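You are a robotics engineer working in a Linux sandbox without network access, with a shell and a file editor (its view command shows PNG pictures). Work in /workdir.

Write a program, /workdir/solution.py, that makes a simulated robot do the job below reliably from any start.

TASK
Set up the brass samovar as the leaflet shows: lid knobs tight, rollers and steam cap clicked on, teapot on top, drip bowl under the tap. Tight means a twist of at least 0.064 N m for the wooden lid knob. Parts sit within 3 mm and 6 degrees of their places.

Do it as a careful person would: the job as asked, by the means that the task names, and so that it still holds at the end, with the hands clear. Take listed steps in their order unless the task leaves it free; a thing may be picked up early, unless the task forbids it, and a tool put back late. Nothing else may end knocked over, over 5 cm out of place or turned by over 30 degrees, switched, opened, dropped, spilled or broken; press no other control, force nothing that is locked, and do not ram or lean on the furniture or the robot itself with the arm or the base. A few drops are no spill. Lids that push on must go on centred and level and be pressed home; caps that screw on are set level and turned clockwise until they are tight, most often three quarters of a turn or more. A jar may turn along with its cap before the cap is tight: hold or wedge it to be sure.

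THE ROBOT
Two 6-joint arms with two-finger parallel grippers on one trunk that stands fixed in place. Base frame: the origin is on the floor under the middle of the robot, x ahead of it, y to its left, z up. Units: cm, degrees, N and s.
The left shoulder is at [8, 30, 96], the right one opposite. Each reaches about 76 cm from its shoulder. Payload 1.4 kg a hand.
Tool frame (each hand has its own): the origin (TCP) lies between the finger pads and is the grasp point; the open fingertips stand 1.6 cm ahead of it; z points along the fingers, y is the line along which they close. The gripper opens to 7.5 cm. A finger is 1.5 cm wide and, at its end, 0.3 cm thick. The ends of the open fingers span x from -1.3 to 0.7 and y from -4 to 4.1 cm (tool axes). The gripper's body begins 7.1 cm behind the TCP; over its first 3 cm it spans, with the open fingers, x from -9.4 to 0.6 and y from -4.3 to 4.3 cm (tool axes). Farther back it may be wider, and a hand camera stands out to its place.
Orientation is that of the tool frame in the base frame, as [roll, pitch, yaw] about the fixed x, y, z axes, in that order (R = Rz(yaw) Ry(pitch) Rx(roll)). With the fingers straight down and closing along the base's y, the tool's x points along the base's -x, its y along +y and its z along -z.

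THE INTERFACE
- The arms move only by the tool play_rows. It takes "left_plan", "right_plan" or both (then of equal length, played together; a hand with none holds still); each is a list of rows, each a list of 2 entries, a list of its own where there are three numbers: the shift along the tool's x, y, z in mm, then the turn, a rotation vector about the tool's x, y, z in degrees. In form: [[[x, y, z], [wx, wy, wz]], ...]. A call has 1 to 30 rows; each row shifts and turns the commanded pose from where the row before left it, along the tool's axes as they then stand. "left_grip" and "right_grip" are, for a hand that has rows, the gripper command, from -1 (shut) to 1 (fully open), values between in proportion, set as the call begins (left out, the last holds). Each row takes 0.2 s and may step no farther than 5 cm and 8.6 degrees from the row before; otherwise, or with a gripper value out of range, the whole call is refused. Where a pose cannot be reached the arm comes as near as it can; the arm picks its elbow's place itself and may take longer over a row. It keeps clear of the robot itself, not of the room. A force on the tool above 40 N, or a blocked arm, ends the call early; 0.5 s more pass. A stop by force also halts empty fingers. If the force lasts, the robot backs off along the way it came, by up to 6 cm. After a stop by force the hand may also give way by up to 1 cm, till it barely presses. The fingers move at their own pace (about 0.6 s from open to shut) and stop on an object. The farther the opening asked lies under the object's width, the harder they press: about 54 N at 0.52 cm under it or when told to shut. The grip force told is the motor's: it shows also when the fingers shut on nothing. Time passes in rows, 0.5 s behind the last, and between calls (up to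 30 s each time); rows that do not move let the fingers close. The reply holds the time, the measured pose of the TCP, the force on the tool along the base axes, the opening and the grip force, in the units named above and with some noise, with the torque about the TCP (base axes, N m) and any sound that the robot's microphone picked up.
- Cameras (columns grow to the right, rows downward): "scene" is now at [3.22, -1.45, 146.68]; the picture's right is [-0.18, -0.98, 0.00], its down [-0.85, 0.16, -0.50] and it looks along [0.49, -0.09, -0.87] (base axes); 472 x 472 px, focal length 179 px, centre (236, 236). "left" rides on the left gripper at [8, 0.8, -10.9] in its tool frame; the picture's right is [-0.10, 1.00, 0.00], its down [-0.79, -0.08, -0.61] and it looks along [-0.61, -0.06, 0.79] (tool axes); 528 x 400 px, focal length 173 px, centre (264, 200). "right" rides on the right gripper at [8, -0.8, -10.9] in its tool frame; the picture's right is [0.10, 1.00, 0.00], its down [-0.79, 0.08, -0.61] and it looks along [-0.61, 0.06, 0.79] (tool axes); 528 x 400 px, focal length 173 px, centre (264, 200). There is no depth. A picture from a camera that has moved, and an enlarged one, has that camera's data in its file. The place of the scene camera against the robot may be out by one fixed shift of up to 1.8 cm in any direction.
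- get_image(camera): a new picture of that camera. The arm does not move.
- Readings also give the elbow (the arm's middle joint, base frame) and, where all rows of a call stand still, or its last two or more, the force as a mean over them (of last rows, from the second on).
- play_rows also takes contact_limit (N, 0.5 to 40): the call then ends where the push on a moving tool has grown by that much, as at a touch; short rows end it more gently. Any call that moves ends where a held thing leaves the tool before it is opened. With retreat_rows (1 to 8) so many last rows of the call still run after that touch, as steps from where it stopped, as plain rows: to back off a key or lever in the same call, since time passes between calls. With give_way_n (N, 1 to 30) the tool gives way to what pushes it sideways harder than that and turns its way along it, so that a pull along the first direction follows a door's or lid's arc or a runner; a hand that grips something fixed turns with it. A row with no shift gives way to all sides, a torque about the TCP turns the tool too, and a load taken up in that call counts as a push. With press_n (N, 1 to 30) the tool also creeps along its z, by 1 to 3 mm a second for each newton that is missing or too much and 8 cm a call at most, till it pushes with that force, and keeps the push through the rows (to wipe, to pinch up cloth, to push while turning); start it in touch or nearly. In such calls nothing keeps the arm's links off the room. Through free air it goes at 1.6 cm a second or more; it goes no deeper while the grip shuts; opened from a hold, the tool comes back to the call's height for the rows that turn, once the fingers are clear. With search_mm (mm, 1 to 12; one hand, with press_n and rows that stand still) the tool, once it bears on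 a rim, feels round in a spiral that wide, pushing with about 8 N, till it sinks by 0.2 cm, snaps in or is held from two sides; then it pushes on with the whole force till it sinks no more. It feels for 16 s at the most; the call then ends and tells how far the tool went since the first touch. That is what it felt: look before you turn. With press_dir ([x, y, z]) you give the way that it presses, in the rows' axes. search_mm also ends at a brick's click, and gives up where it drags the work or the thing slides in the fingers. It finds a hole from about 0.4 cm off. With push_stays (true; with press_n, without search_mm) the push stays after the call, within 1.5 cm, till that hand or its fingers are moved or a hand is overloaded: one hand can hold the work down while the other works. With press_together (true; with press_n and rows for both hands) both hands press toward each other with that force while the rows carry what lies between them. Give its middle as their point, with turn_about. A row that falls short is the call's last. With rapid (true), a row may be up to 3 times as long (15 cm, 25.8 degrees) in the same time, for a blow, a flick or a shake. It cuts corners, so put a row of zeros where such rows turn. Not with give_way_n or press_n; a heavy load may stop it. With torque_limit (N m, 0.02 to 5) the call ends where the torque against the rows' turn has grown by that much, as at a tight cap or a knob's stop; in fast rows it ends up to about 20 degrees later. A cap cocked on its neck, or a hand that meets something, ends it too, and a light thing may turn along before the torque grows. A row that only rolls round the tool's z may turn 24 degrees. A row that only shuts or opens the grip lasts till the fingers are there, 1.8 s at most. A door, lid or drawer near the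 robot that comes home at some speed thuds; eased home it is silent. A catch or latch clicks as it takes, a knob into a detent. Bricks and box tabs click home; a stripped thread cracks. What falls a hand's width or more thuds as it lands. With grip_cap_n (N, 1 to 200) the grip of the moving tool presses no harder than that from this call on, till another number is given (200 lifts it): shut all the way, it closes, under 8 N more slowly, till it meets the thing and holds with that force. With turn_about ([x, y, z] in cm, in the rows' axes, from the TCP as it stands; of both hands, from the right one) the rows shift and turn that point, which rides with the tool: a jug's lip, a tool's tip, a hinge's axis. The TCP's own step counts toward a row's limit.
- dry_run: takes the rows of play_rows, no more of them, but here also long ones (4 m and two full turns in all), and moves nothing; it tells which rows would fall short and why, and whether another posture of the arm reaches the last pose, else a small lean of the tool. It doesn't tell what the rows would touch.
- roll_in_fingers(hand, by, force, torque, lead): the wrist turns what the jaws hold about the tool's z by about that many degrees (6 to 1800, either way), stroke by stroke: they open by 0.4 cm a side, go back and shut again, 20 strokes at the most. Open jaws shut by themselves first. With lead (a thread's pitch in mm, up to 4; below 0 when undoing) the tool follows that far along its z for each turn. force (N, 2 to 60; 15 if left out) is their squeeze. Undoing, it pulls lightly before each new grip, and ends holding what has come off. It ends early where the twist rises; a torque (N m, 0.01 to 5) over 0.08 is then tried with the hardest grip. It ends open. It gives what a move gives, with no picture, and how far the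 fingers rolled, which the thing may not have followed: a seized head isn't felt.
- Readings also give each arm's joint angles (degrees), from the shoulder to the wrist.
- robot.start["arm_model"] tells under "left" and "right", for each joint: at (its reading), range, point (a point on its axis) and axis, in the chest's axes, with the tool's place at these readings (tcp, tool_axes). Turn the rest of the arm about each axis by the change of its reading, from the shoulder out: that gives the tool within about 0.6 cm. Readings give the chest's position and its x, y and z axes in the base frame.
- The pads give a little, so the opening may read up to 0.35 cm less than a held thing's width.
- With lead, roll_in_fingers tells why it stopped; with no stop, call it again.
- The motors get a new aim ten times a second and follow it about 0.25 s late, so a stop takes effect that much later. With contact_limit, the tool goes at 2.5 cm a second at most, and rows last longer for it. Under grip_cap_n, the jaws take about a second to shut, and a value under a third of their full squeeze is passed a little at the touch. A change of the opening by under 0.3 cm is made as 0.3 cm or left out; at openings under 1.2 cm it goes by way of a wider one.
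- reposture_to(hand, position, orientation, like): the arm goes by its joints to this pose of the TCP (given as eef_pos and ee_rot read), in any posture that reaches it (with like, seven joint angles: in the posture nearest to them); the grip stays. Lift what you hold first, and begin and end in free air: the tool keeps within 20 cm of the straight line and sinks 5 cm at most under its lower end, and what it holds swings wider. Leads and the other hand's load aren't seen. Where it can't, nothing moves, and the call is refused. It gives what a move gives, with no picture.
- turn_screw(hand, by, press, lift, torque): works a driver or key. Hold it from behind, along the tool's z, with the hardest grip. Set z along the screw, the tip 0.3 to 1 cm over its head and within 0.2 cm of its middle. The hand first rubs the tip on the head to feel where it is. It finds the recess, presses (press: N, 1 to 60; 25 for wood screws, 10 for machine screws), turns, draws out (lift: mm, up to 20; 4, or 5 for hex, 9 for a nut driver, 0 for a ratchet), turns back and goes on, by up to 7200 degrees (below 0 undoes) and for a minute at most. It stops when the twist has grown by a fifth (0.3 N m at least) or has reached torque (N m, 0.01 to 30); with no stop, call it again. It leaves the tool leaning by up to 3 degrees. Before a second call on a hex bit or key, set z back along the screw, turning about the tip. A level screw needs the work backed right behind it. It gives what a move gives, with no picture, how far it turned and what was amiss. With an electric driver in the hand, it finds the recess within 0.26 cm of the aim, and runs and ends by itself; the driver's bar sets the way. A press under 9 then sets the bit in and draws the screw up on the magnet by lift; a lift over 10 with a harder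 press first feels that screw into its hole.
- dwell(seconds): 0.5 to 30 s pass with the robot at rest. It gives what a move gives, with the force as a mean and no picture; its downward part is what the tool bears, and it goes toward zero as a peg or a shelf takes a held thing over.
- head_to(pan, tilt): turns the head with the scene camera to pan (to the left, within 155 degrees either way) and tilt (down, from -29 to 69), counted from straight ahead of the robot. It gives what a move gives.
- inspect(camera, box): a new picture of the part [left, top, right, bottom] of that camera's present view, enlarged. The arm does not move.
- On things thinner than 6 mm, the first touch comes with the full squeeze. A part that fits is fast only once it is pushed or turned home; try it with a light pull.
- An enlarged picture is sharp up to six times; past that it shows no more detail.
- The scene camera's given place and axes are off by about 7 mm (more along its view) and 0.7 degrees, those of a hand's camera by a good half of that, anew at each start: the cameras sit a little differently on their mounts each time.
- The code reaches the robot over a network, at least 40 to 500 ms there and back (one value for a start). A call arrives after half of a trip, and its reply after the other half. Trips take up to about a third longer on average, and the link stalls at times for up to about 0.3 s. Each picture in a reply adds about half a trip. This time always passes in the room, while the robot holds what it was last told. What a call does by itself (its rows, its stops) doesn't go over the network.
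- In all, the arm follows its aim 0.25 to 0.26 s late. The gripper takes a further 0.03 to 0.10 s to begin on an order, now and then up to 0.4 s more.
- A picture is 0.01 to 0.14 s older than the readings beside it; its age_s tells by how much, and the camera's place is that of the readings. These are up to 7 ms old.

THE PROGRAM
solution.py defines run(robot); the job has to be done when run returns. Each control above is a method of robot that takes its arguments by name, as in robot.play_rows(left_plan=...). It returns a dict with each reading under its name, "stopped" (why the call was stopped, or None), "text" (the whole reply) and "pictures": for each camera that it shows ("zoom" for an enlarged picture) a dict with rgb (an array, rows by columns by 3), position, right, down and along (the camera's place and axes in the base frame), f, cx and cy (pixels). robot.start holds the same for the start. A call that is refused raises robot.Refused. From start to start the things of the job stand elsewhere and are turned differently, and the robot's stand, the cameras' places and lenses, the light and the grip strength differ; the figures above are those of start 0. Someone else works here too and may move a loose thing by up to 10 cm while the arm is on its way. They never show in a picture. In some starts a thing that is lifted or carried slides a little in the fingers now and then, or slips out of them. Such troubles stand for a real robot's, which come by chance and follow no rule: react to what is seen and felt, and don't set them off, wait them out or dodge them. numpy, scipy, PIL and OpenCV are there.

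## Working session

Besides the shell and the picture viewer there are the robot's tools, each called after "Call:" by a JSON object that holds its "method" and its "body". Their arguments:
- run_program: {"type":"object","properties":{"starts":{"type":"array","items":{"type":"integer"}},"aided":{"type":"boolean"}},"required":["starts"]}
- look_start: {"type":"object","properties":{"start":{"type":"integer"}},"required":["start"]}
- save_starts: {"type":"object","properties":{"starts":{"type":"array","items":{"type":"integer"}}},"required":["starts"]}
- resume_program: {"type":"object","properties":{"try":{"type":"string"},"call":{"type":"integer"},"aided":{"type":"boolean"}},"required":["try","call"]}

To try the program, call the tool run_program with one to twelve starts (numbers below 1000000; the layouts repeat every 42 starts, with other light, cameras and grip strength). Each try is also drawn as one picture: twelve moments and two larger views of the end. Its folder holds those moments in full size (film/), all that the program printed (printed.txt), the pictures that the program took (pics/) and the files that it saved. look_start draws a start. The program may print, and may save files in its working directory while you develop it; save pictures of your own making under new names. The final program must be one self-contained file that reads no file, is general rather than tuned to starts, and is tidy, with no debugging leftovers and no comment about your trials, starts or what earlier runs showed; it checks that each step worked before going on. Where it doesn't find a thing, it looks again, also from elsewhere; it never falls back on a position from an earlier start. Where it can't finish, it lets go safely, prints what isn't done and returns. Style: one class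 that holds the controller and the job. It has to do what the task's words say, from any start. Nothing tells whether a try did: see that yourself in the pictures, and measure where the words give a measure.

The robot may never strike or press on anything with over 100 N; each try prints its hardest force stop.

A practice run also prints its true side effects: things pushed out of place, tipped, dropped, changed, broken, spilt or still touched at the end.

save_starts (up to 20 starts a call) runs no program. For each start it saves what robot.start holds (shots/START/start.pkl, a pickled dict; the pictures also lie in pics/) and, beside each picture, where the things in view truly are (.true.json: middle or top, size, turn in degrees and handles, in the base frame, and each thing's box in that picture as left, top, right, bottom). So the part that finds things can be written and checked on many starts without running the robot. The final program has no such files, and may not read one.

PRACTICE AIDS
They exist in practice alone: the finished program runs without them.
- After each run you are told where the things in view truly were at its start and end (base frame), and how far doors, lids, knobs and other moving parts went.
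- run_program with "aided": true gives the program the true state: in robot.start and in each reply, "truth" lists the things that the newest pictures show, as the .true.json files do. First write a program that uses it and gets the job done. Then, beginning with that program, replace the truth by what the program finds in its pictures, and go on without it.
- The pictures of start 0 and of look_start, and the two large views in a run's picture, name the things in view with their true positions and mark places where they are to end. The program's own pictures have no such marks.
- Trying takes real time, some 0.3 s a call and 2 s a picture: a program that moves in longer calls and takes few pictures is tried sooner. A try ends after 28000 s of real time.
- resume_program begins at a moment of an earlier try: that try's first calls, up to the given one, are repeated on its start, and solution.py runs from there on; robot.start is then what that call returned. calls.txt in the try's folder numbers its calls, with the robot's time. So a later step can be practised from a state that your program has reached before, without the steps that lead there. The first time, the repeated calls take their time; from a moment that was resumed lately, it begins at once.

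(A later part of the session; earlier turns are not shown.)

```bash
cd /workdir; cat src/d_fit.py src/e_arm.py
```

```text
# ---------------------------------------------------------------- fitting shapes to pictures

class Frame:
    """A pose that a fit may adjust: of a thing, a hand or a camera, carried by its parent."""

    def __init__(self, T, shape=None, parent=None):
        self.T, self.shape, self.parent = T.copy(), shape, parent

    @property
    def world(self):
        return self.T if self.parent is None else self.parent.world @ self.T

    @property
    def middle(self):
        return apply(self.world, self.shape.middle)

    def move(self, M):
        """Makes a move that is given in the base frame."""
        self.T = self.T @ inv(self.world) @ M @ self.world

    def carried_by(self, frame):
        return frame is self or (self.parent is not None and self.parent.carried_by(frame))


class Part(Frame):
    """A part of the job: loose, held (a hand is its parent) or set on a seat."""

    def __init__(self, kind, T):
        super().__init__(T, kind.shape)
        self.kind, self.set, self.held, self.examined, self.fast, self.turned = kind, None, False, False, False, 0

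    def attach(self, parent):
        self.T, self.parent = self.world if parent is None else inv(parent.world) @ self.world, parent


def hidden_by(things, eye, points):
    hidden = np.zeros(len(points), bool)
    for thing in things if len(points) else []:
        local = inv(thing.world)
        hidden |= thing.shape.hides(apply(local, eye), apply(local, points))
    return hidden


class Picture:
    """One picture, the frame of its camera, and the things whose edges or bulk show in it."""

    def __init__(self, data, camera, things=(), screens=()):
        self.rgb, self.f = data['rgb'], data['f']
        self.centre = np.array([data['cx'], data['cy']]) - 0.5
        self.size = np.array(self.rgb.shape[1::-1])
        self.camera, self.things, self.screens = camera, list(things), list(screens)
        self.cast = data.get('cast', np.zeros(2))
        self.smooth, self.maps = cv2.GaussianBlur(self.rgb.astype(np.float32), (0, 0), 0.9), {}
        gx, gy = (cv2.Sobel(self.smooth, cv2.CV_32F, *d, scale=1 / 8) for d in ((1, 0), (0, 1)))
        self.tensor = np.dstack([(gx * gx).sum(2), (gx * gy).sum(2), (gy * gy).sum(2)])
        self.grain = 3 + 2 * np.sqrt(np.median((self.tensor[..., 0] + self.tensor[..., 2])[::4, ::4]))

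    def cut(self, middle, radius, things, scale=1):
        """The part of the picture about a place, with other things in it."""
        pixel, depth = self.project(middle)
        low, high = (np.clip(pixel + k * radius * self.f / depth, [0, 0] + 8 * (k > 0) * np.ones(2), self.size - 8 * (k < 0))
                     .astype(int) for k in (-1, 1))
        high -= (high - low) % scale
        rgb = cv2.resize(self.rgb[low[1]:high[1], low[0]:high[0]], tuple((high - low) // scale), interpolation=cv2.INTER_AREA)
        cx, cy = (self.centre + 0.5 - low) / scale
        return Picture(dict(rgb=rgb, f=self.f / scale, cx=cx, cy=cy, cast=self.cast), self.camera, things,
                       self.things + self.screens)

    def project(self, points):
        local = apply(inv(self.camera.world), points)
        return local[..., :2] / np.maximum(local[..., 2:], 1e-3) * self.f + self.centre, local[..., 2]

    def ray(self, pixel):
        return self.camera.world[:3, :3] @ unit(np.r_[(np.asarray(pixel) - self.centre) / self.f, 1])

    def holds(self, pixels, border=2):
        return ((pixels > border) & (pixels < self.size - 1 - border)).all(-1)

    def sample(self, image, points):
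        """The image's values where the points show, for those in the picture."""
        pixels = self.project(points)[0]
        u, v = np.round(np.clip(pixels, 0, self.size - 1)).astype(int).T
        return (image[v, u].T * self.holds(pixels)).T

    @cached_property
    def chroma(self):
        return -np.diff(np.log(self.smooth + 8)).astype(np.float32)

    def coloured(self, colour):
        red, yellow = np.moveaxis(self.chroma - self.cast, -1, 0)
        if colour == 'brass':
            return (yellow > 0.3 + 1.1 * np.maximum(red, 0)) & (red > -0.15)
        if colour == 'wood':
            return (red > 0.2) & (yellow < 0.95 * red)
        return (red > -0.07) & (red < 0.2) & (yellow < 0.3)

    def hidden(self, points, but=None):
        things = [thing for thing in dict.fromkeys(self.things + self.screens) if thing is not but]
        return hidden_by(things, self.camera.world[:3, 3], points)

    def edges(self, thing):
        """The thing's visible edge points: place, pixel, outward pixel normal, depth, outline or not."""
        T, eye = thing.world, self.camera.world[:3, 3]
        points, tangents, normals, outline = thing.shape.edges(apply(inv(T), eye))
        points, tangents, normals = apply(T, points), tangents @ T[:3, :3].T, normals @ T[:3, :3].T
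        pixels, depth = self.project(points)
        along = self.project(points + 0.01 * tangents)[0] - pixels
        keep = self.holds(pixels) & (depth > 2) & (norm(along, axis=1) * depth > 0.002 * self.f)
        index = np.flatnonzero(keep)
        index = index[~self.hidden(points[index] + 0.03 * normals[index])]
        # One point for every few pixels is enough.
        index = index[np.unique((pixels[index] // 3) @ [1, 1000], return_index=True)[1]]
        self.last = np.flatnonzero(thing.shape.last)[index]
        side = unit(along[index, ::-1] * [1, -1])
        outward = self.project(points[index] + 0.01 * normals[index])[0] - pixels[index]
        side *= np.where((side * outward).sum(1) < 0, -1, 1)[:, None]
        return points[index], pixels[index], side, depth[index], outline[index]

    def _strength(self, tensor, normals):
        xx, xy, yy = np.moveaxis(tensor, -1, 0)
        nx, ny = normals[..., 0], normals[..., 1]
        square = np.maximum(xx * nx * nx + 2 * xy * nx * ny + yy * ny * ny, 0)
        return np.maximum(np.sqrt(square) - 1.5 * np.sqrt(np.maximum(xx + yy - square, 0)), 0)

    def peaks(self, pixels, normals, span):
        """Edge peaks along each normal: their offsets in pixels and their weights from 0 to 1."""
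        steps = np.arange(-span - 1, span + 2)
        grid = (pixels[:, None] + steps[:, None] * normals[:, None]).astype(np.float32)
        g = self._strength(cv2.remap(self.tensor, grid, None, cv2.INTER_LINEAR), normals[:, None])
        left, mid, right = g[:, :-2], g[:, 1:-1], g[:, 2:]
        offsets = steps[1:-1] + np.clip(0.5 * (right - left) / (2 * mid - left - right + 1e-6), -0.5, 0.5)
        return offsets, np.where((mid >= left) & (mid > right), mid ** 2 / (mid ** 2 + self.grain ** 2), 0)

    def edge_maps(self, slack):
        """Edge weight in each of 12 directions, spread by the slack in pixels."""
        slack = int(round(slack))
        if slack not in self.maps:
            maps = []
            for angle in np.arange(12) * np.pi / 12:
                g = self._strength(self.tensor, np.array([np.cos(angle), np.sin(angle)], np.float32))
                g = g * g / (g * g + (1.5 * self.grain) ** 2)
                if slack:
                    g = cv2.dilate(g, cv2.getStructuringElement(cv2.MORPH_ELLIPSE, (2 * slack + 1,) * 2))
                    g = cv2.GaussianBlur(g, (0, 0), 0.6 * slack)
                maps.append(g - 0.6 * cv2.blur(g, (8 * slack + 15,) * 2))
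            self.maps[slack] = np.array(maps, np.float32)
        return self.maps[slack]

    def support(self, thing, within=1.5):
        """How well the picture bears out the thing's edges, from 0 to 1, and how many were tried."""
        _, pixels, normals, depth, outline = self.edges(thing)
        if not len(pixels):
            return 0.0, 0
        within = np.maximum(within, 0.03 * self.f / depth)[:, None]
        offsets, weights = self.peaks(pixels, normals, int(within.max()) + 2)
        best = (weights * np.exp(-0.5 * (offsets / within) ** 2)).max(1)
        return float(np.average(best, weights=np.where(outline, 1, 0.4))), len(pixels)

    def tint(self, part):
        """The share of the part's visible surface that has its colour."""
        points = apply(part.world, part.shape.surface[::len(part.shape.surface) // 200 + 1])
        points = points[self.holds(self.project(points)[0]) & ~self.hidden(points, but=part)]
        return float(self.sample(self.coloured(part.kind.colour), points).mean()) if len(points) else 0.0

    def score(self, part):
        """How sure it is, by edges and colour, that the part is there."""
        support, count = self.support(part)
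        return support * min(1.0, 0.3 + self.tint(part)) * (count > 15)


def doubt_about(frame, shifts, turns):
    """A covariance in a thing's own axes, from deviations along and about the base's axes at its middle."""
    A = inv(adjoint(frame.world)) @ adjoint(pose(frame.middle))
    return A @ np.diag(np.maximum(np.r_[shifts, turns], 0.01) ** 2) @ A.T


def information(sigmas):
    sigmas = np.asarray(sigmas, float)
    return inv(sigmas) if sigmas.ndim == 2 else np.diag(1 / np.maximum(sigmas, 1e-3) ** 2)


def fit(pictures, free, slacks=(0.3, 0.12, 0.05), priors=None):
    """Adjusts the free frames till the things' edges lie on those in the pictures.

    free maps each frame to its doubt: six standard deviations along and about its own axes, or a
    covariance. Each slack, in cm, is how far from the model a round looks for edges.
    Returns the covariance of each free frame.
    """
    frames = list(free)
    priors = {f: (priors or {}).get(f, f.T).copy() for f in frames}
    prior = np.zeros((6 * len(frames),) * 2)
    for i, frame in enumerate(frames):
        prior[6 * i:6 * i + 6, 6 * i:6 * i + 6] = information(free[frame])
    normal = prior
    for slack in slacks:
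        terms, adjoints = [], [adjoint(f.world) for f in frames]
        for picture in pictures:
            for thing in picture.things:
                signs = [thing.carried_by(f) - picture.camera.carried_by(f) for f in frames]
                points, pixels, normals, depth, outline = picture.edges(thing) if any(signs) else [[]] * 5
                if len(points) < 4:
                    continue
                slope = np.c_[normals, -(normals * (pixels - picture.centre)).sum(1) / picture.f]
                slope = (slope * (picture.f / depth)[:, None]) @ picture.camera.world[:3, :3].T
                rows = np.c_[slope, np.radians(np.cross(points, slope))]
                width = np.clip(slack * picture.f / depth, 0.9, 20)
                noise = np.hypot(0.5, 0.02 * picture.f / depth) * np.sqrt(np.maximum(len(points) / 40, 1))
                terms.append((np.hstack([s * rows @ A for s, A in zip(signs, adjoints)]), width,
                              np.where(outline, 1, 0.5) / noise ** 2,
                              *picture.peaks(pixels, normals, int(2.5 * width.max()) + 1)))
        drift = np.concatenate([twist(inv(priors[f]) @ f.T) for f in frames])
        step = np.zeros(len(prior))
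        for narrowing in (1, 1, 1, 0.8, 0.65, 0.5, 0.5):
            normal, pull = prior.copy(), -prior @ drift
            for J, width, trust, offsets, weights in terms:
                width = np.maximum(width * narrowing, 0.8)
                likely = weights * np.exp(-0.5 * ((offsets - (J @ step)[:, None]) / width[:, None]) ** 2)
                total = likely.sum(1)
                target = (likely ** 2 * offsets).sum(1) / ((likely ** 2).sum(1) + 1e-30)
                w = trust * total / (total + 0.25)
                normal += J.T @ (J * w[:, None])
                pull += J.T @ (w * target)
            step = np.linalg.solve(normal, pull)
        for i, frame in enumerate(frames):
            frame.T = frame.T @ untwist(step[6 * i:6 * i + 6])
    covariance = inv(normal)
    return {f: covariance[6 * i:6 * i + 6, 6 * i:6 * i + 6] for i, f in enumerate(frames)}


def sweep(pictures, frame, moves, slack):
    """Scores each of many small moves (4x4, base frame) of a frame by the edges in the pictures."""
    scores, total = np.zeros(len(moves)), 1e-9
    for picture in pictures:
        for thing in picture.things:
            sign = thing.carried_by(frame) - picture.camera.carried_by(frame)
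            points, _, normals, depth, outline = picture.edges(thing) if sign else [[]] * 5
            if len(points) < 4:
                continue
            pick = np.unique(np.linspace(0, len(points) - 1, 150).astype(int))
            weights = np.where(outline[pick], 1, 0.5) * (len(points) / len(pick)) ** 0.5
            maps = picture.edge_maps(np.clip(slack * picture.f / np.median(depth), 0, 10))
            bins = np.round(np.arctan2(normals[pick, 1], normals[pick, 0]) * 12 / np.pi).astype(int) % 12
            M = (inv(picture.camera.world) @ (moves if sign > 0 else inv(moves))).astype(np.float32)
            local = M[:, :3, :3] @ points[pick].T.astype(np.float32) + M[:, :3, 3:]
            scale = picture.f / np.maximum(local[:, 2], 0.5)
            u, v = ((local[:, k] * scale + picture.centre[k] + 0.5).astype(int) for k in (0, 1))
            inside = (u >= 0) & (v >= 0) & (u < picture.size[0]) & (v < picture.size[1])
            scores += (maps[bins, v * inside, u * inside] * inside) @ weights
            total += weights.sum()
    return scores / total


def grid_moves(T, extents, steps):
    """Moves (base frame) that shift and turn a pose through a grid in its own axes."""
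    axes = [np.arange(-int(e / s + 1e-6), int(e / s + 1e-6) + 1) * s for e, s in zip(extents, steps)]
    return T @ untwist(np.stack(np.meshgrid(*axes, indexing='ij'), -1).reshape(-1, 6)) @ inv(T)


def snap(pictures, frame, moves, slack):
    """Makes the best of the moves."""
    scores = sweep(pictures, frame, moves, slack)
    frame.move(moves[scores.argmax()])
    return scores.max()


def search(pictures, frame, doubt, slacks, count=3000):
    """Finds where a frame's edges fit best within its doubt, by ever finer random tries."""
    root, start = np.linalg.cholesky(inv(information(doubt))), frame.world
    best = np.zeros((1, 6))
    for k, slack in enumerate(slacks):
        tries = best[RANDOM.integers(len(best), size=count)] + RANDOM.normal(size=(count, 6)) * 1.2 * 0.4 ** k
        tries[:len(best)] = best
        scores = sweep(pictures, frame, start @ untwist(tries @ root.T) @ inv(frame.world), slack)
        best = tries[np.argsort(0.002 * (tries ** 2).sum(1) - scores)[:count // 100]]
        frame.move(start @ untwist(root @ best[0]) @ inv(frame.world))


# ---------------------------------------------------------------- an arm

def joint(offset, axis, degrees):
    """Poses at an offset, turned about x, y or z (0, 1, 2) by each of the angles."""
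    T = np.tile(pose(offset), np.shape(degrees) + (1, 1))
    i, j = (axis + 1) % 3, (axis + 2) % 3
    T[..., i, i] = T[..., j, j] = np.cos(np.radians(degrees))
    T[..., j, i] = np.sin(np.radians(degrees))
    T[..., i, j] = -T[..., j, i]
    return T


class Arm:
    """One arm's kinematics, and what has been learnt of how its true joints differ from their readings.

    Joint angles are true ones unless they are called readings. The errors are a Kalman filter's state:
    joint offsets, joint flex under load, a twist of the base, and one of the tool that fades with travel.
    """
    LOW, HIGH = np.array([-148, -88, 16, -88, 2, -118]), np.array([173, 118, 175, 88, 178, 118])
    PARKED = np.array([-66, -8, 92, 78, 90, 0.])
    FLANGE = pose((16.63, 0, -4.4), turn(Y * 90))
    WEIGHTS = ((1, (0, 0, 13), 12), (2, (12, 0, 5), 9), (3, (4, 0, 2), 4.5), (4, (3, 0, 0), 4), (5, (8, 0, 0), 6))
    FRICTION = np.array([0.25, 0.17, 0.08, 0.52, 0.44, 0.38])
    SLIP = np.array([0.16, 0.35, 0.45, 0.35, 0.3, 0.7])
    STIFFNESS = np.radians([80, 80, 80, 10, 10, 10])
    FLEX, FLEX_DOUBT = np.array([0, 0, 0, 0, 0, 0.]), np.array([0.01, 0.3, 0.3, 1, 1, 1])
    LOCAL_DOUBT = np.array([0.1, 0.1, 0.1, 0.2, 0.2, 0.2])

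    # Spheres (x, y, z, radius) that cover the links, the gripper's body and a finger.
    LINK_SPHERES = {1: [(0, 0, 13, 6), (0, 0, 20, 6)], 2: [(6.1 * k, 0, 1.5 * k, 5.5) for k in range(5)],
                    3: [(7.4, 0, 6.3, 5.2), (7.4, 0, 0, 4.5)]}
    PALM_SPHERES = np.array([(x, y, -7.6, 2.3) for x in (-8.2, -5.7, -3.2, -0.7) for y in (-3, 0, 3)]
                            + [(-4.4, 0, z, 3.8) for z in (-11, -14, -17, -20)]
                            + [(-8.5, 0, -10, 2.4), (2, 0, -13.5, 1.8), (5.3, 0, -13, 1.8), (8.7, 0, -11.8, 1.9)])
    FINGER_SPHERES = finger_spheres()

    def __init__(self, name):
        self.name, self.side = name, 1 if name == 'left' else -1
        self.shoulder = np.array([6, 30 * self.side, 96])
        self.errors = np.r_[np.zeros(6), self.FLEX, np.zeros(12)]
        self.doubt = np.diag(np.r_[[2.0] * 6, self.FLEX_DOUBT, 1.2, 1.2, 0.4, 0.3, 0.3, 1, self.LOCAL_DOUBT] ** 2)
        self.readings = self.command = self.held = None
        self.load, self.push, self.bias = 0.0, np.zeros(3), np.zeros(6)
        self.hand = Frame(np.eye(4), PALM)
        self.camera = Frame(np.eye(4), parent=self.hand)
        self.fingers = [Frame(np.eye(4), shape, self.hand) for shape in FINGERS]
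        self.limbs = Frame(np.eye(4), FOREARM), Frame(np.eye(4), WRIST)

    def links(self, q):
        """The frames of the six links and of the tool."""
        q, s = np.moveaxis(np.asarray(q, float), -1, 0), self.side
        steps = (joint(self.shoulder, 2, -s * q[0]), joint((2, 0, 0), 1, q[1]), joint((0, 0, 26.4), 1, q[2] - 90),
                 joint((24.5, 0, 6), 1, q[3]), joint((7.4, 0, 0), 2, s * (q[4] - 90)), joint((0, 0, 0), 0, -s * q[5]),
                 self.FLANGE)
        return list(itertools.accumulate(steps, np.matmul))

    def angles(self, T):
        """The joint angles that put the tool at the poses; NaN where none do."""
        wrist = T @ inv(self.FLANGE)
        x, y, z = np.moveaxis(wrist[..., :3, 3] - self.shoulder, -1, 0)
        pan = np.arctan2(y, x)
        R = joint((0, 0, 0), 2, -np.degrees(pan)) @ wrist
        pitch, roll = np.arctan2(-R[..., 2, 0], R[..., 0, 0]), np.arctan2(-R[..., 1, 2], R[..., 1, 1])
        u, v = np.hypot(x, y) - 2 - 7.4 * np.cos(pitch), z + 7.4 * np.sin(pitch)
        with np.errstate(invalid='ignore'):
            lean = np.pi / 2 - np.arctan2(v, u) - np.arccos((60.71 + u * u + v * v) / (52.8 * np.hypot(u, v)))
        fore = np.arctan2(6, 24.5) - np.arctan2(v - 26.4 * np.cos(lean), u - 26.4 * np.sin(lean))
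        yaw = np.arcsin(np.clip(R[..., 1, 0], -1, 1))
        return np.degrees(np.stack([-self.side * pan, lean, fore - lean + np.pi / 2, pitch - fore,
                                    np.pi / 2 + self.side * yaw, -self.side * roll], -1))

    def jacobian(self, q):
        """The tool's shift and turn (base axes) for a degree of each joint."""
        links, s = self.links(q), self.side
        axes = [sign * link[:3, k] for link, k, sign in zip(links, (2, 1, 1, 1, 2, 0), (-s, 1, 1, 1, s, -s))]
        return np.array([np.r_[np.radians(np.cross(a, links[6][:3, 3] - link[:3, 3])), a]
                         for a, link in zip(axes, links)]).T

    def torques(self, q, force):
        """The joint torques, in N m, that go with a force at the tool."""
        return np.degrees(force @ self.jacobian(q)[:3]) / 100

    def weight(self, q):
        """The torques that the arm's own weight and its load put on the joints."""
        links, J = self.links(q), self.jacobian(q)
        total = self.torques(q, -Z * self.load)
        for k, middle, newtons in self.WEIGHTS:
            rise = np.degrees(J[2]) + np.cross(J[3:].T, apply(links[k], middle) - links[6][:3, 3])[:, 2]
            total[:k + 1] -= newtons * rise[:k + 1] / 100
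        return total

    def friction(self, q):
        """The degrees by which each joint trails its command."""
        return self.FRICTION + 0.09 * abs(self.weight(q))

    def true_angles(self, readings, errors=None):
        errors = self.errors if errors is None else errors
        return readings + errors[:6] + errors[6:12] * self.weight(readings)

    def as_readings(self, q):
        guess = 2 * q - self.true_angles(q)
        return guess + q - self.true_angles(guess)

    def _base(self, errors):
        return pose(self.shoulder) @ untwist(errors[12:18]) @ pose(-self.shoulder)

    def place(self, q, errors=None):
        """Where the tool truly is at these joint angles."""
        errors = self.errors if errors is None else errors
        return self._base(errors) @ self.links(q)[6] @ untwist(errors[18:])

    def reach(self, T):
        """The joint angles that truly put the tool at the poses."""
        return self.angles(inv(self._base(self.errors)) @ T @ inv(untwist(self.errors[18:])))

    def room(self, q):
        """How many degrees the joints have left to their nearest limit."""
        readings = q - self.errors[:6]
        return np.nan_to_num(np.minimum(readings - self.LOW, self.HIGH - readings).min(-1), nan=-99)

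    def spheres(self, q, width):
        """Centres and radii of the spheres that cover the arm; the fingers' come first."""
        finger = self.FINGER_SPHERES + np.c_[0, 1, 0, 0] * np.reshape(width, (-1, 1, 1)) / 2
        palm = self.PALM_SPHERES.copy()
        palm[-1, 1] = 0.8 * self.side
        links, base, tool = self.links(q), self._base(self.errors), self.place(q)
        groups = [(tool, finger), (tool, finger * [1, -1, 1, 1]), (tool, palm[None])]
        groups += [(base @ links[k], np.array([spheres])) for k, spheres in self.LINK_SPHERES.items()]
        return (np.hstack([local[..., :3] @ T[:, :3, :3].swapaxes(1, 2) + T[:, None, :3, 3] for T, local in groups]),
                np.concatenate([local[0, :, 3] for _, local in groups]))

    def opened_to(self, width):
        self.width = width
        for side, finger in zip((-1, 1), self.fingers):
            finger.T = pose(Y * side * width / 2)

    def moved_to(self, readings):
        if self.readings is not None:
            fade = np.r_[np.ones(18), [np.exp(-max(norm(readings - self.readings) - 0.3, 0) / 40)] * 6]
            self.errors *= fade
            self.doubt = self.doubt * np.outer(fade, fade) + np.diag((1 - fade ** 2) * np.r_[[0] * 18, self.LOCAL_DOUBT] ** 2)
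        self.readings, self.q = readings, self.true_angles(readings)
        self.hand.T = self.expected = self.place(self.q)
        for limb, link in zip(self.limbs, self.links(self.q)[2:]):
            limb.T = self._base(self.errors) @ link

    def _sensitivity(self):
        nudged = self.errors + 1e-3 * np.eye(24)
        return np.array([twist(inv(self.expected) @ self.place(self.true_angles(self.readings, e), e))
                         for e in nudged]).T / 1e-3

    def hand_doubt(self):
        H = self._sensitivity()
        return H @ self.doubt @ H.T

    def learn(self, covariance):
        """Takes in a fit that has moved the hand's frame and left it with this covariance."""
        H, seen = self._sensitivity(), self.hand.T
        before = H @ self.doubt @ H.T
        gain = self.doubt @ H.T @ inv(before)
        for _ in range(2):
            self.errors = self.errors + gain @ twist(inv(self.expected) @ seen)
            self.moved_to(self.readings)
        self.doubt = self.doubt - gain @ (before - covariance) @ gain.T
```

```bash
cd /workdir; cat src/f_head.py src/g_see.py src/h_move.py
```

```text
# ---------------------------------------------------------------- the controller and the job

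class Failed(Exception):
    """A step did not work out."""


class Seat:
    """The place of a part on its carrier.

    rims are the heights over that place at which the part enters something. The way is the offsets that
    it passes on coming there. A part stands proud until it is fixed. The limits are those of its misfit.
    """

    def __init__(self, name, kind, carrier, T, rims, fixing=None, way=None):
        self.name, self.kind, self.carrier, self.T, self.rims, self.fixing = name, kind, carrier, T, rims, fixing
        self.way = np.array(way or [(0, 0, rims[0] + 1.5)], float)
        self.proud = {'screw': 0.27, 'click': 0.1, None: 0.0}[fixing]
        self.limits = np.array([0.5, 0.5, 12, 1] if fixing else [0.24, 0.24, 4.5, 4])


LIFT, HOVER, TIGHT_DRAG, THREAD, TRIES = 4.0, 0.6, 0.7, 1000, 9
SEATS = [Seat('left roller', ROLLER, None, pose((-3.15, 9.4, 15), turn(Y * 90)), [1.0], 'click'),
         Seat('right roller', ROLLER, None, pose((-3.15, -9.4, 15), turn(Y * 90)), [1.0], 'click'),
         Seat('tap key', KEY, None, pose((-9.82, 0, 7.6)), [2.1]),
         Seat('ring lid', LID, None, pose((0, 0, 16.6)), [3.5, 0.65]),
         Seat('left knob', KNOB, LID, pose((0, 4.61, 1.08)), [1.0], 'screw'),
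         Seat('right knob', KNOB, LID, pose((0, -4.61, 1.08)), [1.0], 'screw'),
         Seat('steam cap', STEAM_CAP, LID, pose((-4.63, 0, 1.08)), [0.8], 'click'),
         Seat('flue cap', FLUE_CAP, None, pose((0, 0, 20.04)), [0.6]),
         Seat('crown', CROWN, LID, pose((0, 0, 1.2)), [3.7, 1.25]),
         Seat('teapot', TEAPOT, CROWN, pose((0, 0, 4.74)), [1.3]),
         Seat('teapot lid', TEAPOT_LID, TEAPOT, pose((0, 0, 6.2)), [0.6]),
         Seat('drip bowl', BOWL, None, pose((-12.9, 0, 0)), [0.0], way=[(-5, 0, 1.2), (0, 0, 1.2)])]


class SamovarJob:
    """Holds what is known of the robot and the table, and does the job."""

    def __init__(self, robot):
        self.robot = robot
        self.arms = Arm('left'), Arm('right')
        self.head = Frame(np.eye(4), parent=Frame(np.eye(4)))
        self.fixtures, self.boards, self.parts, self.refuted, self.casts, self.heard = [], [], [], [], {}, ''
        self.take(robot.start)
        self.first_readings = {arm: arm.readings for arm in self.arms}

    def other(self, arm):
        return self.arms[arm is self.arms[0]]

    # ------------------------------------------------------------ seeing the table

    def floor(self, points, reach=0.0):
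        """The height of the table or board under the points, or within reach of them."""
        height = np.full(np.shape(points)[:-1], TABLE_HEIGHT)
        for board in self.boards:
            height += (np.abs(apply(inv(board.T), points)[..., :2]) - BOARD_HALF).max(-1) < reach
        return height

    def mosaic(self, arm=None):
        """The table as a hand sees it, or else the head, put together from enlarged pictures."""
        name, camera = (arm.name, arm.camera) if arm else ('scene', self.head)
        lens = Picture(self.robot.start['pictures'][name], camera)
        side, low, high = lens.size // (3 if arm else 6), (0, 0), lens.size
        if not arm:
            corners = lens.project(np.array(list(itertools.product((18, 74), (-72, 58), (74, 82)))))[0]
            low, high = np.clip(corners.min(0), 0, None), corners.max(0)
        us, vs = map(range, map(int, low), map(int, np.minimum(high, lens.size - side + 1)), side)
        tiles = [[self.enlarged(name, np.r_[u, v, side + [u, v]]) for u in us] for v in vs]
        rgb = np.vstack([np.hstack([tile['rgb'] for tile in row]) for row in tiles])
        return Picture(dict(tiles[0][0], rgb=rgb), camera)

    def enlarged(self, name, box):
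        return self.robot.inspect(camera=name, box=[int(edge) for edge in box])['pictures']['zoom']

    def locate_fixture(self, picture, shape, xs, ys, yaws, step):
        """The best place for an upright thing within the ranges, block by block."""
        best = -1, None
        for x, y in itertools.product(np.arange(xs[0] + 7, xs[1] + 7, 14), np.arange(ys[0] + 7, ys[1] + 7, 14)):
            for yaw in yaws:
                thing = Frame(upright((x, y, TABLE_HEIGHT), yaw), shape)
                picture.things = [thing]
                score = snap([picture], thing, grid_moves(thing.T, (7, 7, 0, 0, 0, 4), (step, step, 1, 1, 1, 2)), step)
                best = max(best, (score, thing), key=first)
        return best[1]

    def find_fixtures(self, picture):
        """Finds the samovar, the boards, the table and the leaflet, and by them the head camera's true pose."""
        coarse = picture.cut(np.array([50, 0, TABLE_HEIGHT]), 200, [], 3)
        self.samovar = self.locate_fixture(coarse, SAMOVAR, (32, 74), (-28, 14), (-9, 0, 9), 0.5)
        x, y = self.samovar.T[:2, 3]
        self.boards = [self.locate_fixture(coarse, shape, (x - 22, x + 6), (y + side - 14, y + side + 14), (-9, 0, 9), 0.6)
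                       for shape, side in ((CUTTING_BOARD, 29), (GREEN_BOARD, -29))]
        self.table = self.locate_fixture(coarse, TABLE, (x - 38, x - 10), (y - 14, y + 14), (0,), 0.7)
        coarse.things = picture.things = [self.samovar, *self.boards, self.table]
        free = {thing: [1, 1, 0, 0, 0, 2] for thing in picture.things}
        fit([coarse], {self.head: [1.3, 1.3, 1.5, 0.7, 0.7, 0.7], **free}, (1, 0.7, 0.5, 0.3))
        for thing in picture.things:
            search([coarse], thing, [0.4, 0.4, 0, 0, 0, 1.5], (0.4, 0.2), 500)
        fit([picture], {self.head: [1.3, 1.3, 1.5, 0.7, 0.7, 0.7], **free}, (0.4, 0.25, 0.15, 0.1, 0.06),
            {self.head: np.eye(4)})
        if min(picture.support(thing)[0] for thing in picture.things[:3]) < 0.45:
            raise Failed('the samovar and its boards were not found')
        x, y = self.boards[0].T[:2, 3]
        self.leaflet = self.locate_fixture(coarse, LEAFLET, (x + 8, x + 36), (y - 12, y + 16), (-18, -9, 0, 9, 18), 0.7)
        self.fixtures = picture.things + [self.leaflet]

    def aloft(self, part):
        return part.middle[2] > TABLE_HEIGHT + 7

    def resting_doubt(self, part, shift, yaw):
        """How far a part's pose may be off, given that it rests on the table or leans on a board's edge."""
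        if self.aloft(part):
            return doubt_about(part, (shift, shift, shift), (4, 4, yaw))
        spread = self.floor(apply(part.T, part.shape.surface[::20]))
        if spread.min() < spread.max() and part.kind is not KEY or part.kind is KEY and part.T[2, 2] < 0.7:
            return doubt_about(part, (shift, shift, 0.4), (9, 9, yaw))
        lean = 0.5 if abs(part.T[2, 2]) > 0.7 else 4
        return doubt_about(part, (shift, shift, 0.06), (lean, lean, yaw))

    def guesses(self, picture, kind, spots):
        """The likeliest poses of a kind of part at the spots, by its colour and its edges."""
        size = int(kind.shape.reach * picture.f / norm(spots.mean(0) - picture.camera.world[:3, 3])) + 1
        share = cv2.blur(picture.coloured(kind.colour).astype(np.float32), (size, size))
        spots = spots[picture.sample(share, spots + Z * min(kind.shape.middle[2], 0.6 * kind.shape.reach)) > 0.1]
        blocks, found = np.floor(spots[:, :2] / 9) @ [1, 1000], []
        for block in np.unique(blocks):
            here = spots[blocks == block]
            for tilt in kind.rests:
                for yaw in kind.yaws(tilt, 360 if kind is LID else 20):
                    part = Part(kind, shifted(kind.resting(tilt, yaw), here.mean(0)))
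                    picture.things, picture.screens = [part], []
                    found.append((snap([picture], part, untwist(np.c_[here - here.mean(0), 0 * here]), 0.2), part))
        chosen = []
        for _, part in sorted(found, key=first, reverse=True):
            near = [other for other in chosen if norm(other.middle - part.middle) < 0.7 * kind.shape.reach]
            if len(near) < 3 and all(angle_between(other.T[:3, 2], part.T[:3, 2]) > 50 for other in near):
                chosen.append(part)
        return chosen[:8]

    def refine(self, pictures, part):
        """Fits a guess closely and returns how sure it is."""
        views = [picture.cut(part.middle, part.shape.reach + 1.5, [part]) for picture in pictures]
        search(views, part, self.resting_doubt(part, 0.25, 8), (0.2, 0.12, 0.07), 600)
        fit(views, {part: self.resting_doubt(part, 0.25, 8)}, (0.15, 0.08))
        if part.kind.period and part.T[2, 2] > 0.7:
            tries, start = [], part.T
            for yaw in np.arange(0, part.kind.period, 4):
                part.T = start @ upright((0, 0, 0), yaw)
                tries.append((sum(view.support(part)[0] for view in views), part.T))
            part.T = max(tries, key=first)[1]
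            fit(views, {part: self.resting_doubt(part, 0.25, 4)}, (0.15, 0.08))
        return np.mean([view.score(part) for view in views])

    def spots(self, picture, step):
        """A grid of the places on the table where a part would show in the picture."""
        xs, ys = np.arange(0.3, 50, step), np.arange(0.3 - TABLE_SIZE[1] / 2, TABLE_SIZE[1] / 2, step)
        spots = apply(self.table.T, np.stack(np.meshgrid(xs, ys, 0), -1).reshape(-1, 3))
        spots[:, 2] = self.floor(spots)
        return spots[picture.holds(picture.project(spots)[0]) & ~picture.hidden(spots + 1.2 * Z)]

    def colour_cast(self, picture):
        """How far the light and the camera shift the table's colour."""
        return np.median(picture.sample(picture.chroma, self.spots(picture, 2)), 0) - [-0.13, -0.02]

    def find_parts(self, picture):
        """Forgets the loose parts that the picture belies, and looks for those that are missing, the larger ones first."""
        picture.things, picture.screens = [], self.fixtures + self.parts
        picture.cast = self.casts[picture.camera] = self.colour_cast(picture)
        near = 200 if picture.camera is self.head else 40
        for part in [part for part in self.parts if not part.parent and not self.aloft(part)]:
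            in_view = picture.support(part)[1] > 30 and norm(part.middle - picture.camera.world[:3, 3]) < near
            if in_view and picture.score(part) < 0.35 and self.refine([picture], part) < 0.28:
                self.parts.remove(part)
        picture.screens = self.fixtures + self.parts
        spots = self.spots(picture, 0.3)
        spots = spots[norm(spots - picture.camera.world[:3, 3], axis=1) < near]
        coarse = picture.cut(spots.mean(0), 200, [], 2)
        for kind in dict.fromkeys(KINDS):
            wanted = KINDS.count(kind) - sum(part.kind is kind for part in self.parts)
            picture.screens = self.fixtures + self.parts
            scored = [(self.refine([picture], part), part) for part in self.guesses(coarse, kind, spots)] if wanted else []
            for score, part in sorted(scored, key=first, reverse=True):
                taken = cKDTree(np.vstack([apply(t.world, t.shape.surface) for t in self.parts + [self.samovar]]))
                clash = (taken.query(apply(part.T, part.shape.surface[::5]), distance_upper_bound=0.3)[0] < 0.3).mean()
                doubted = any(other.kind is kind and norm(other.middle - part.middle) < 1 for other in self.refuted)
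                if wanted and score > 0.3 + 0.2 * doubted and clash < 0.1:
                    self.parts.append(part)
                    picture.screens, wanted = [part], wanted - 1
                    spots = spots[~picture.hidden(spots + 0.7 * Z)]

    # ------------------------------------------------------------ moving

    def take(self, reply):
        """Takes in the readings of a reply."""
        self.reply = reply
        self.heard += str(reply.get('heard', ''))
        for arm in self.arms:
            # The joints' readings are rounded; those of the tool refine them.
            q = np.delete(reply[f'{arm.name}_joint angles'], 2)
            T, weights = arm.links(q)[6], np.array([2, 2, 2, 0.8, 0.8, 0.8])
            R = Rotation.from_euler('xyz', reply[f'{arm.name}_ee_rot'], degrees=True).as_matrix()
            error = weights * np.r_[reply[f'{arm.name}_eef_pos'] - T[:3, 3], rotvec(R @ T[:3, :3].T)]
            J = arm.jacobian(q) * weights[:, None]
            arm.moved_to(q + np.linalg.solve(J.T @ J + np.eye(6), J.T @ error))
            arm.opened_to(reply[f'{arm.name}_grip_width'])

    def resync(self, arm):
        """Commands the arm to stay where it is, so that its command is known again."""
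        arm.push, arm.bias = np.zeros(3), np.zeros(6)
        arm.command = np.clip(arm.readings + arm.torques(arm.q, Z * arm.load) / arm.STIFFNESS, arm.LOW + 0.5, arm.HIGH - 0.5)
        T = arm.links(arm.command)[6]
        self.take(self.robot.reposture_to(
            hand=arm.name, position=T[:3, 3].tolist(), like=np.insert(arm.command, 2, 0).tolist(),
            orientation=Rotation.from_matrix(T[:3, :3]).as_euler('xyz', degrees=True).tolist()))

    def play(self, arm, commands, opening=None, **options):
        """Sends the joint commands as rows of the tool."""
        commands, rows = np.clip(commands, arm.LOW + 0.5, arm.HIGH - 0.5), []
        for a, b in zip([arm.command, *commands], commands):
            step = twist(inv(arm.links(a)[6]) @ arm.links(b)[6])
            tools = arm.links(np.linspace(a, b, 2 + int(max(norm(step[:3]) / 4.5, norm(step[3:]) / 7.8))))[6]
            rows += [[(10 * T[:3, 3]).tolist(), rotvec(T).tolist()] for T in inv(tools[:-1]) @ tools[1:]]
        if opening is not None:
            options[f'{arm.name}_grip'] = opening / 3.75 - 1
        for k in range(0, len(rows), 30):
            self.take(self.robot.play_rows(**{f'{arm.name}_plan': rows[k:k + 30]}, **options))
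            trouble = self.reply['stopped'] or 'out of reach' in self.reply['text'] and 'a pose was out of reach'
            if trouble:
                if arm.held and 'left the tool' in trouble:
                    self.lose(arm)
                self.resync(arm)
                raise Failed(f'the {arm.name} arm was stopped: {trouble}')
        arm.command = commands[-1]
        if abs(arm.command - arm.readings).max() > 6 + norm(arm.push):
            self.resync(arm)
            raise Failed(f'the {arm.name} arm did not follow')

    def drive(self, arm, path, opening=None, push=0 * Z, lead=1.0, **options):
        """Runs along a path of readings, one to a row, leading each joint that moves by its friction.

        The command also bears the load and, growing or fading over the first rows, a push (a vector in N).
        """
        ways = np.sign(np.diff(path, axis=0).round(4))
        pushes = arm.push + np.outer(np.minimum(np.arange(len(path)) / min(3, len(ways)), 1), push - arm.push)
        commands = [q + arm.bias + arm.torques(q, Z * arm.load + force) / arm.STIFFNESS + way * lead * arm.friction(q)
                    for q, force, way in zip(path, pushes, np.vstack([ways[:1], ways]))]
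        arm.push = push
        self.play(arm, commands + commands[-1:], opening, **options)
        return ways[-1]

    def follow(self, arm, corners, pace=3.0, opening=None, push=0 * Z, lead=1.0, free=True):
        """Moves through the corners, easing in and out. In free air, what the joints lag goes into their bias."""
        if np.isnan(corners).any():
            raise Failed(f'out of the {arm.name} arm\'s reach')
        path = [arm.readings]
        for corner in corners:
            a = path[-1]
            b = a + (arm.as_readings(corner) - a) * (abs(corner - arm.true_angles(a)) > 0.03)
            step = twist(inv(arm.links(a)[6]) @ arm.links(b)[6])
            size = max(norm(step[:3]) / pace, max(norm(step[3:]), abs(b - a).max()) / (2.2 * pace))
            share = np.linspace(0, 1, 4 + int(1.4 * size))[1:, None]
            path += list(a + (b - a) * share ** 2 * (3 - 2 * share))
        way = self.drive(arm, np.array(path), opening, push, lead)
        if free and not push.any():
            lag = abs(way) * np.clip(b - arm.readings - way * (1 - lead) * arm.friction(b), -3, 3)
            scatter = np.clip(lag, -0.6, 0.6)
            arm.bias = np.clip(arm.bias + lag - scatter + 0.2 * scatter * (abs(arm.readings - path[0]) > 0.7), -2.5, 2.5)

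    def bear(self, arm, push=0 * Z):
        """Stays in place and pushes with this force."""
        self.follow(arm, [arm.q], 1.5, push=push, free=False)

    def back_off(self, arm, *shifts):
        """Moves the hand away by the shifts, or by as much of them as is in reach."""
        for share in (1, 0.7, 0.4):
            for pull in (0, 0.5, 1):
                inward = pull * unit((arm.shoulder - arm.hand.T[:3, 3]) * [1, 1, 0])
                corners = np.array([arm.reach(shifted(arm.hand.T, share * shift + inward)) for shift in shifts])
                if arm.room(corners).min() > 1:
                    return self.follow(arm, corners, 1.5)
        raise Failed(f'the {arm.name} hand cannot back off')

    def travel(self, arm, tool, opening=None, pace=3.0):
        """Takes the tool to a pose by a clear way."""
        goal = arm.reach(tool)
        if arm.room(goal) < 0.5:
            raise Failed(f'out of the {arm.name} arm\'s reach')
        if self.apart(arm, goal[None]).min() < 1:
            self.park(self.other(arm))
        self.follow(arm, self.route(arm, goal), pace, opening)

    def park(self, arm):
        """Takes the arm to its side, out of the way and out of the head's view."""
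        if abs(arm.q - arm.PARKED).max() > 5:
            self.follow(arm, self.route(arm, arm.PARKED), 4)
            self.resync(arm)

    def grip(self, arm, opening, force=200):
        """Moves the fingers, with the arm at ease lest their jolt set a joint slipping."""
        self.drive(arm, np.tile(arm.readings, (2 if opening else 6, 1)), opening, grip_cap_n=force)

    def correction(self, arm, tool, tip, leeway):
        """The turns of the wrist's joints that, with the shoulder's, bring the tip (tool axes) to its place.

        leeway tells how many degrees the tool may be off about the base's axes.
        """
        q, weights, joints = arm.q.copy(), 1 / np.r_[0.02, 0.02, 0.02, leeway], [1, 3, 4, 5]
        for _ in range(3):
            T, J = arm.place(q), arm.jacobian(q)
            J[:3] += np.radians(np.cross(J[3:].T, T[:3, :3] @ tip)).T
            error = np.r_[apply(tool, tip) - apply(T, tip), rotvec(tool @ inv(T))]
            q[joints] += np.linalg.lstsq(J[:, joints] * weights[:, None], error * weights, rcond=None)[0]
        return (q - arm.q) * (np.arange(6) > 2)

    def settle(self, arm, tool, tip=Z, within=0.25):
        """Brings the tip (tool axes) near to its place by all joints."""
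        for _ in range(3):
            if norm(apply(tool, tip) - apply(arm.hand.T, tip)) > within or norm(rotvec(tool @ inv(arm.hand.T))) > 1.3:
                self.follow(arm, [arm.reach(tool)], 1, lead=0.9)

    def aim(self, arm, tool, tip, leeway=(1.2, 1.2, 1.2), slack=1.0):
        """Trims the wrist so that the shoulder alone will lower the tip to its place; tells if it had to.

        All joints stick and slip. The fewer of them move, the straighter the last millimetres are.
        Each joint is led a little harder until it has slipped.
        """
        leads, last = np.full(6, 0.8), np.zeros(6)
        for k in range(7):
            error = self.correction(arm, tool, tip, leeway)
            error *= abs(error) > arm.SLIP * (0.55 + 0.06 * k) * slack
            if not error.any():
                return k > 0
            leads = np.where(error * last > 0, leads + 0.3, np.where(error * last < 0, 0.6, leads))
            self.follow(arm, [arm.q + error], 1, lead=leads, free=False)
            last = error
        return True

    def lower(self, arm, tool, tip):
        """Lowers the tip to the height of its place by the shoulder alone, or till it bears lightly on something."""
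        for lead in (1, 1.35, 1.7):
            drop = (apply(tool, tip) - apply(arm.hand.T, tip))[2]
            if drop < -0.12:
                self.follow(arm, [arm.q + np.eye(6)[1] * drop / arm.jacobian(arm.q)[2, 1]], 0.5, lead=lead, free=False)
```

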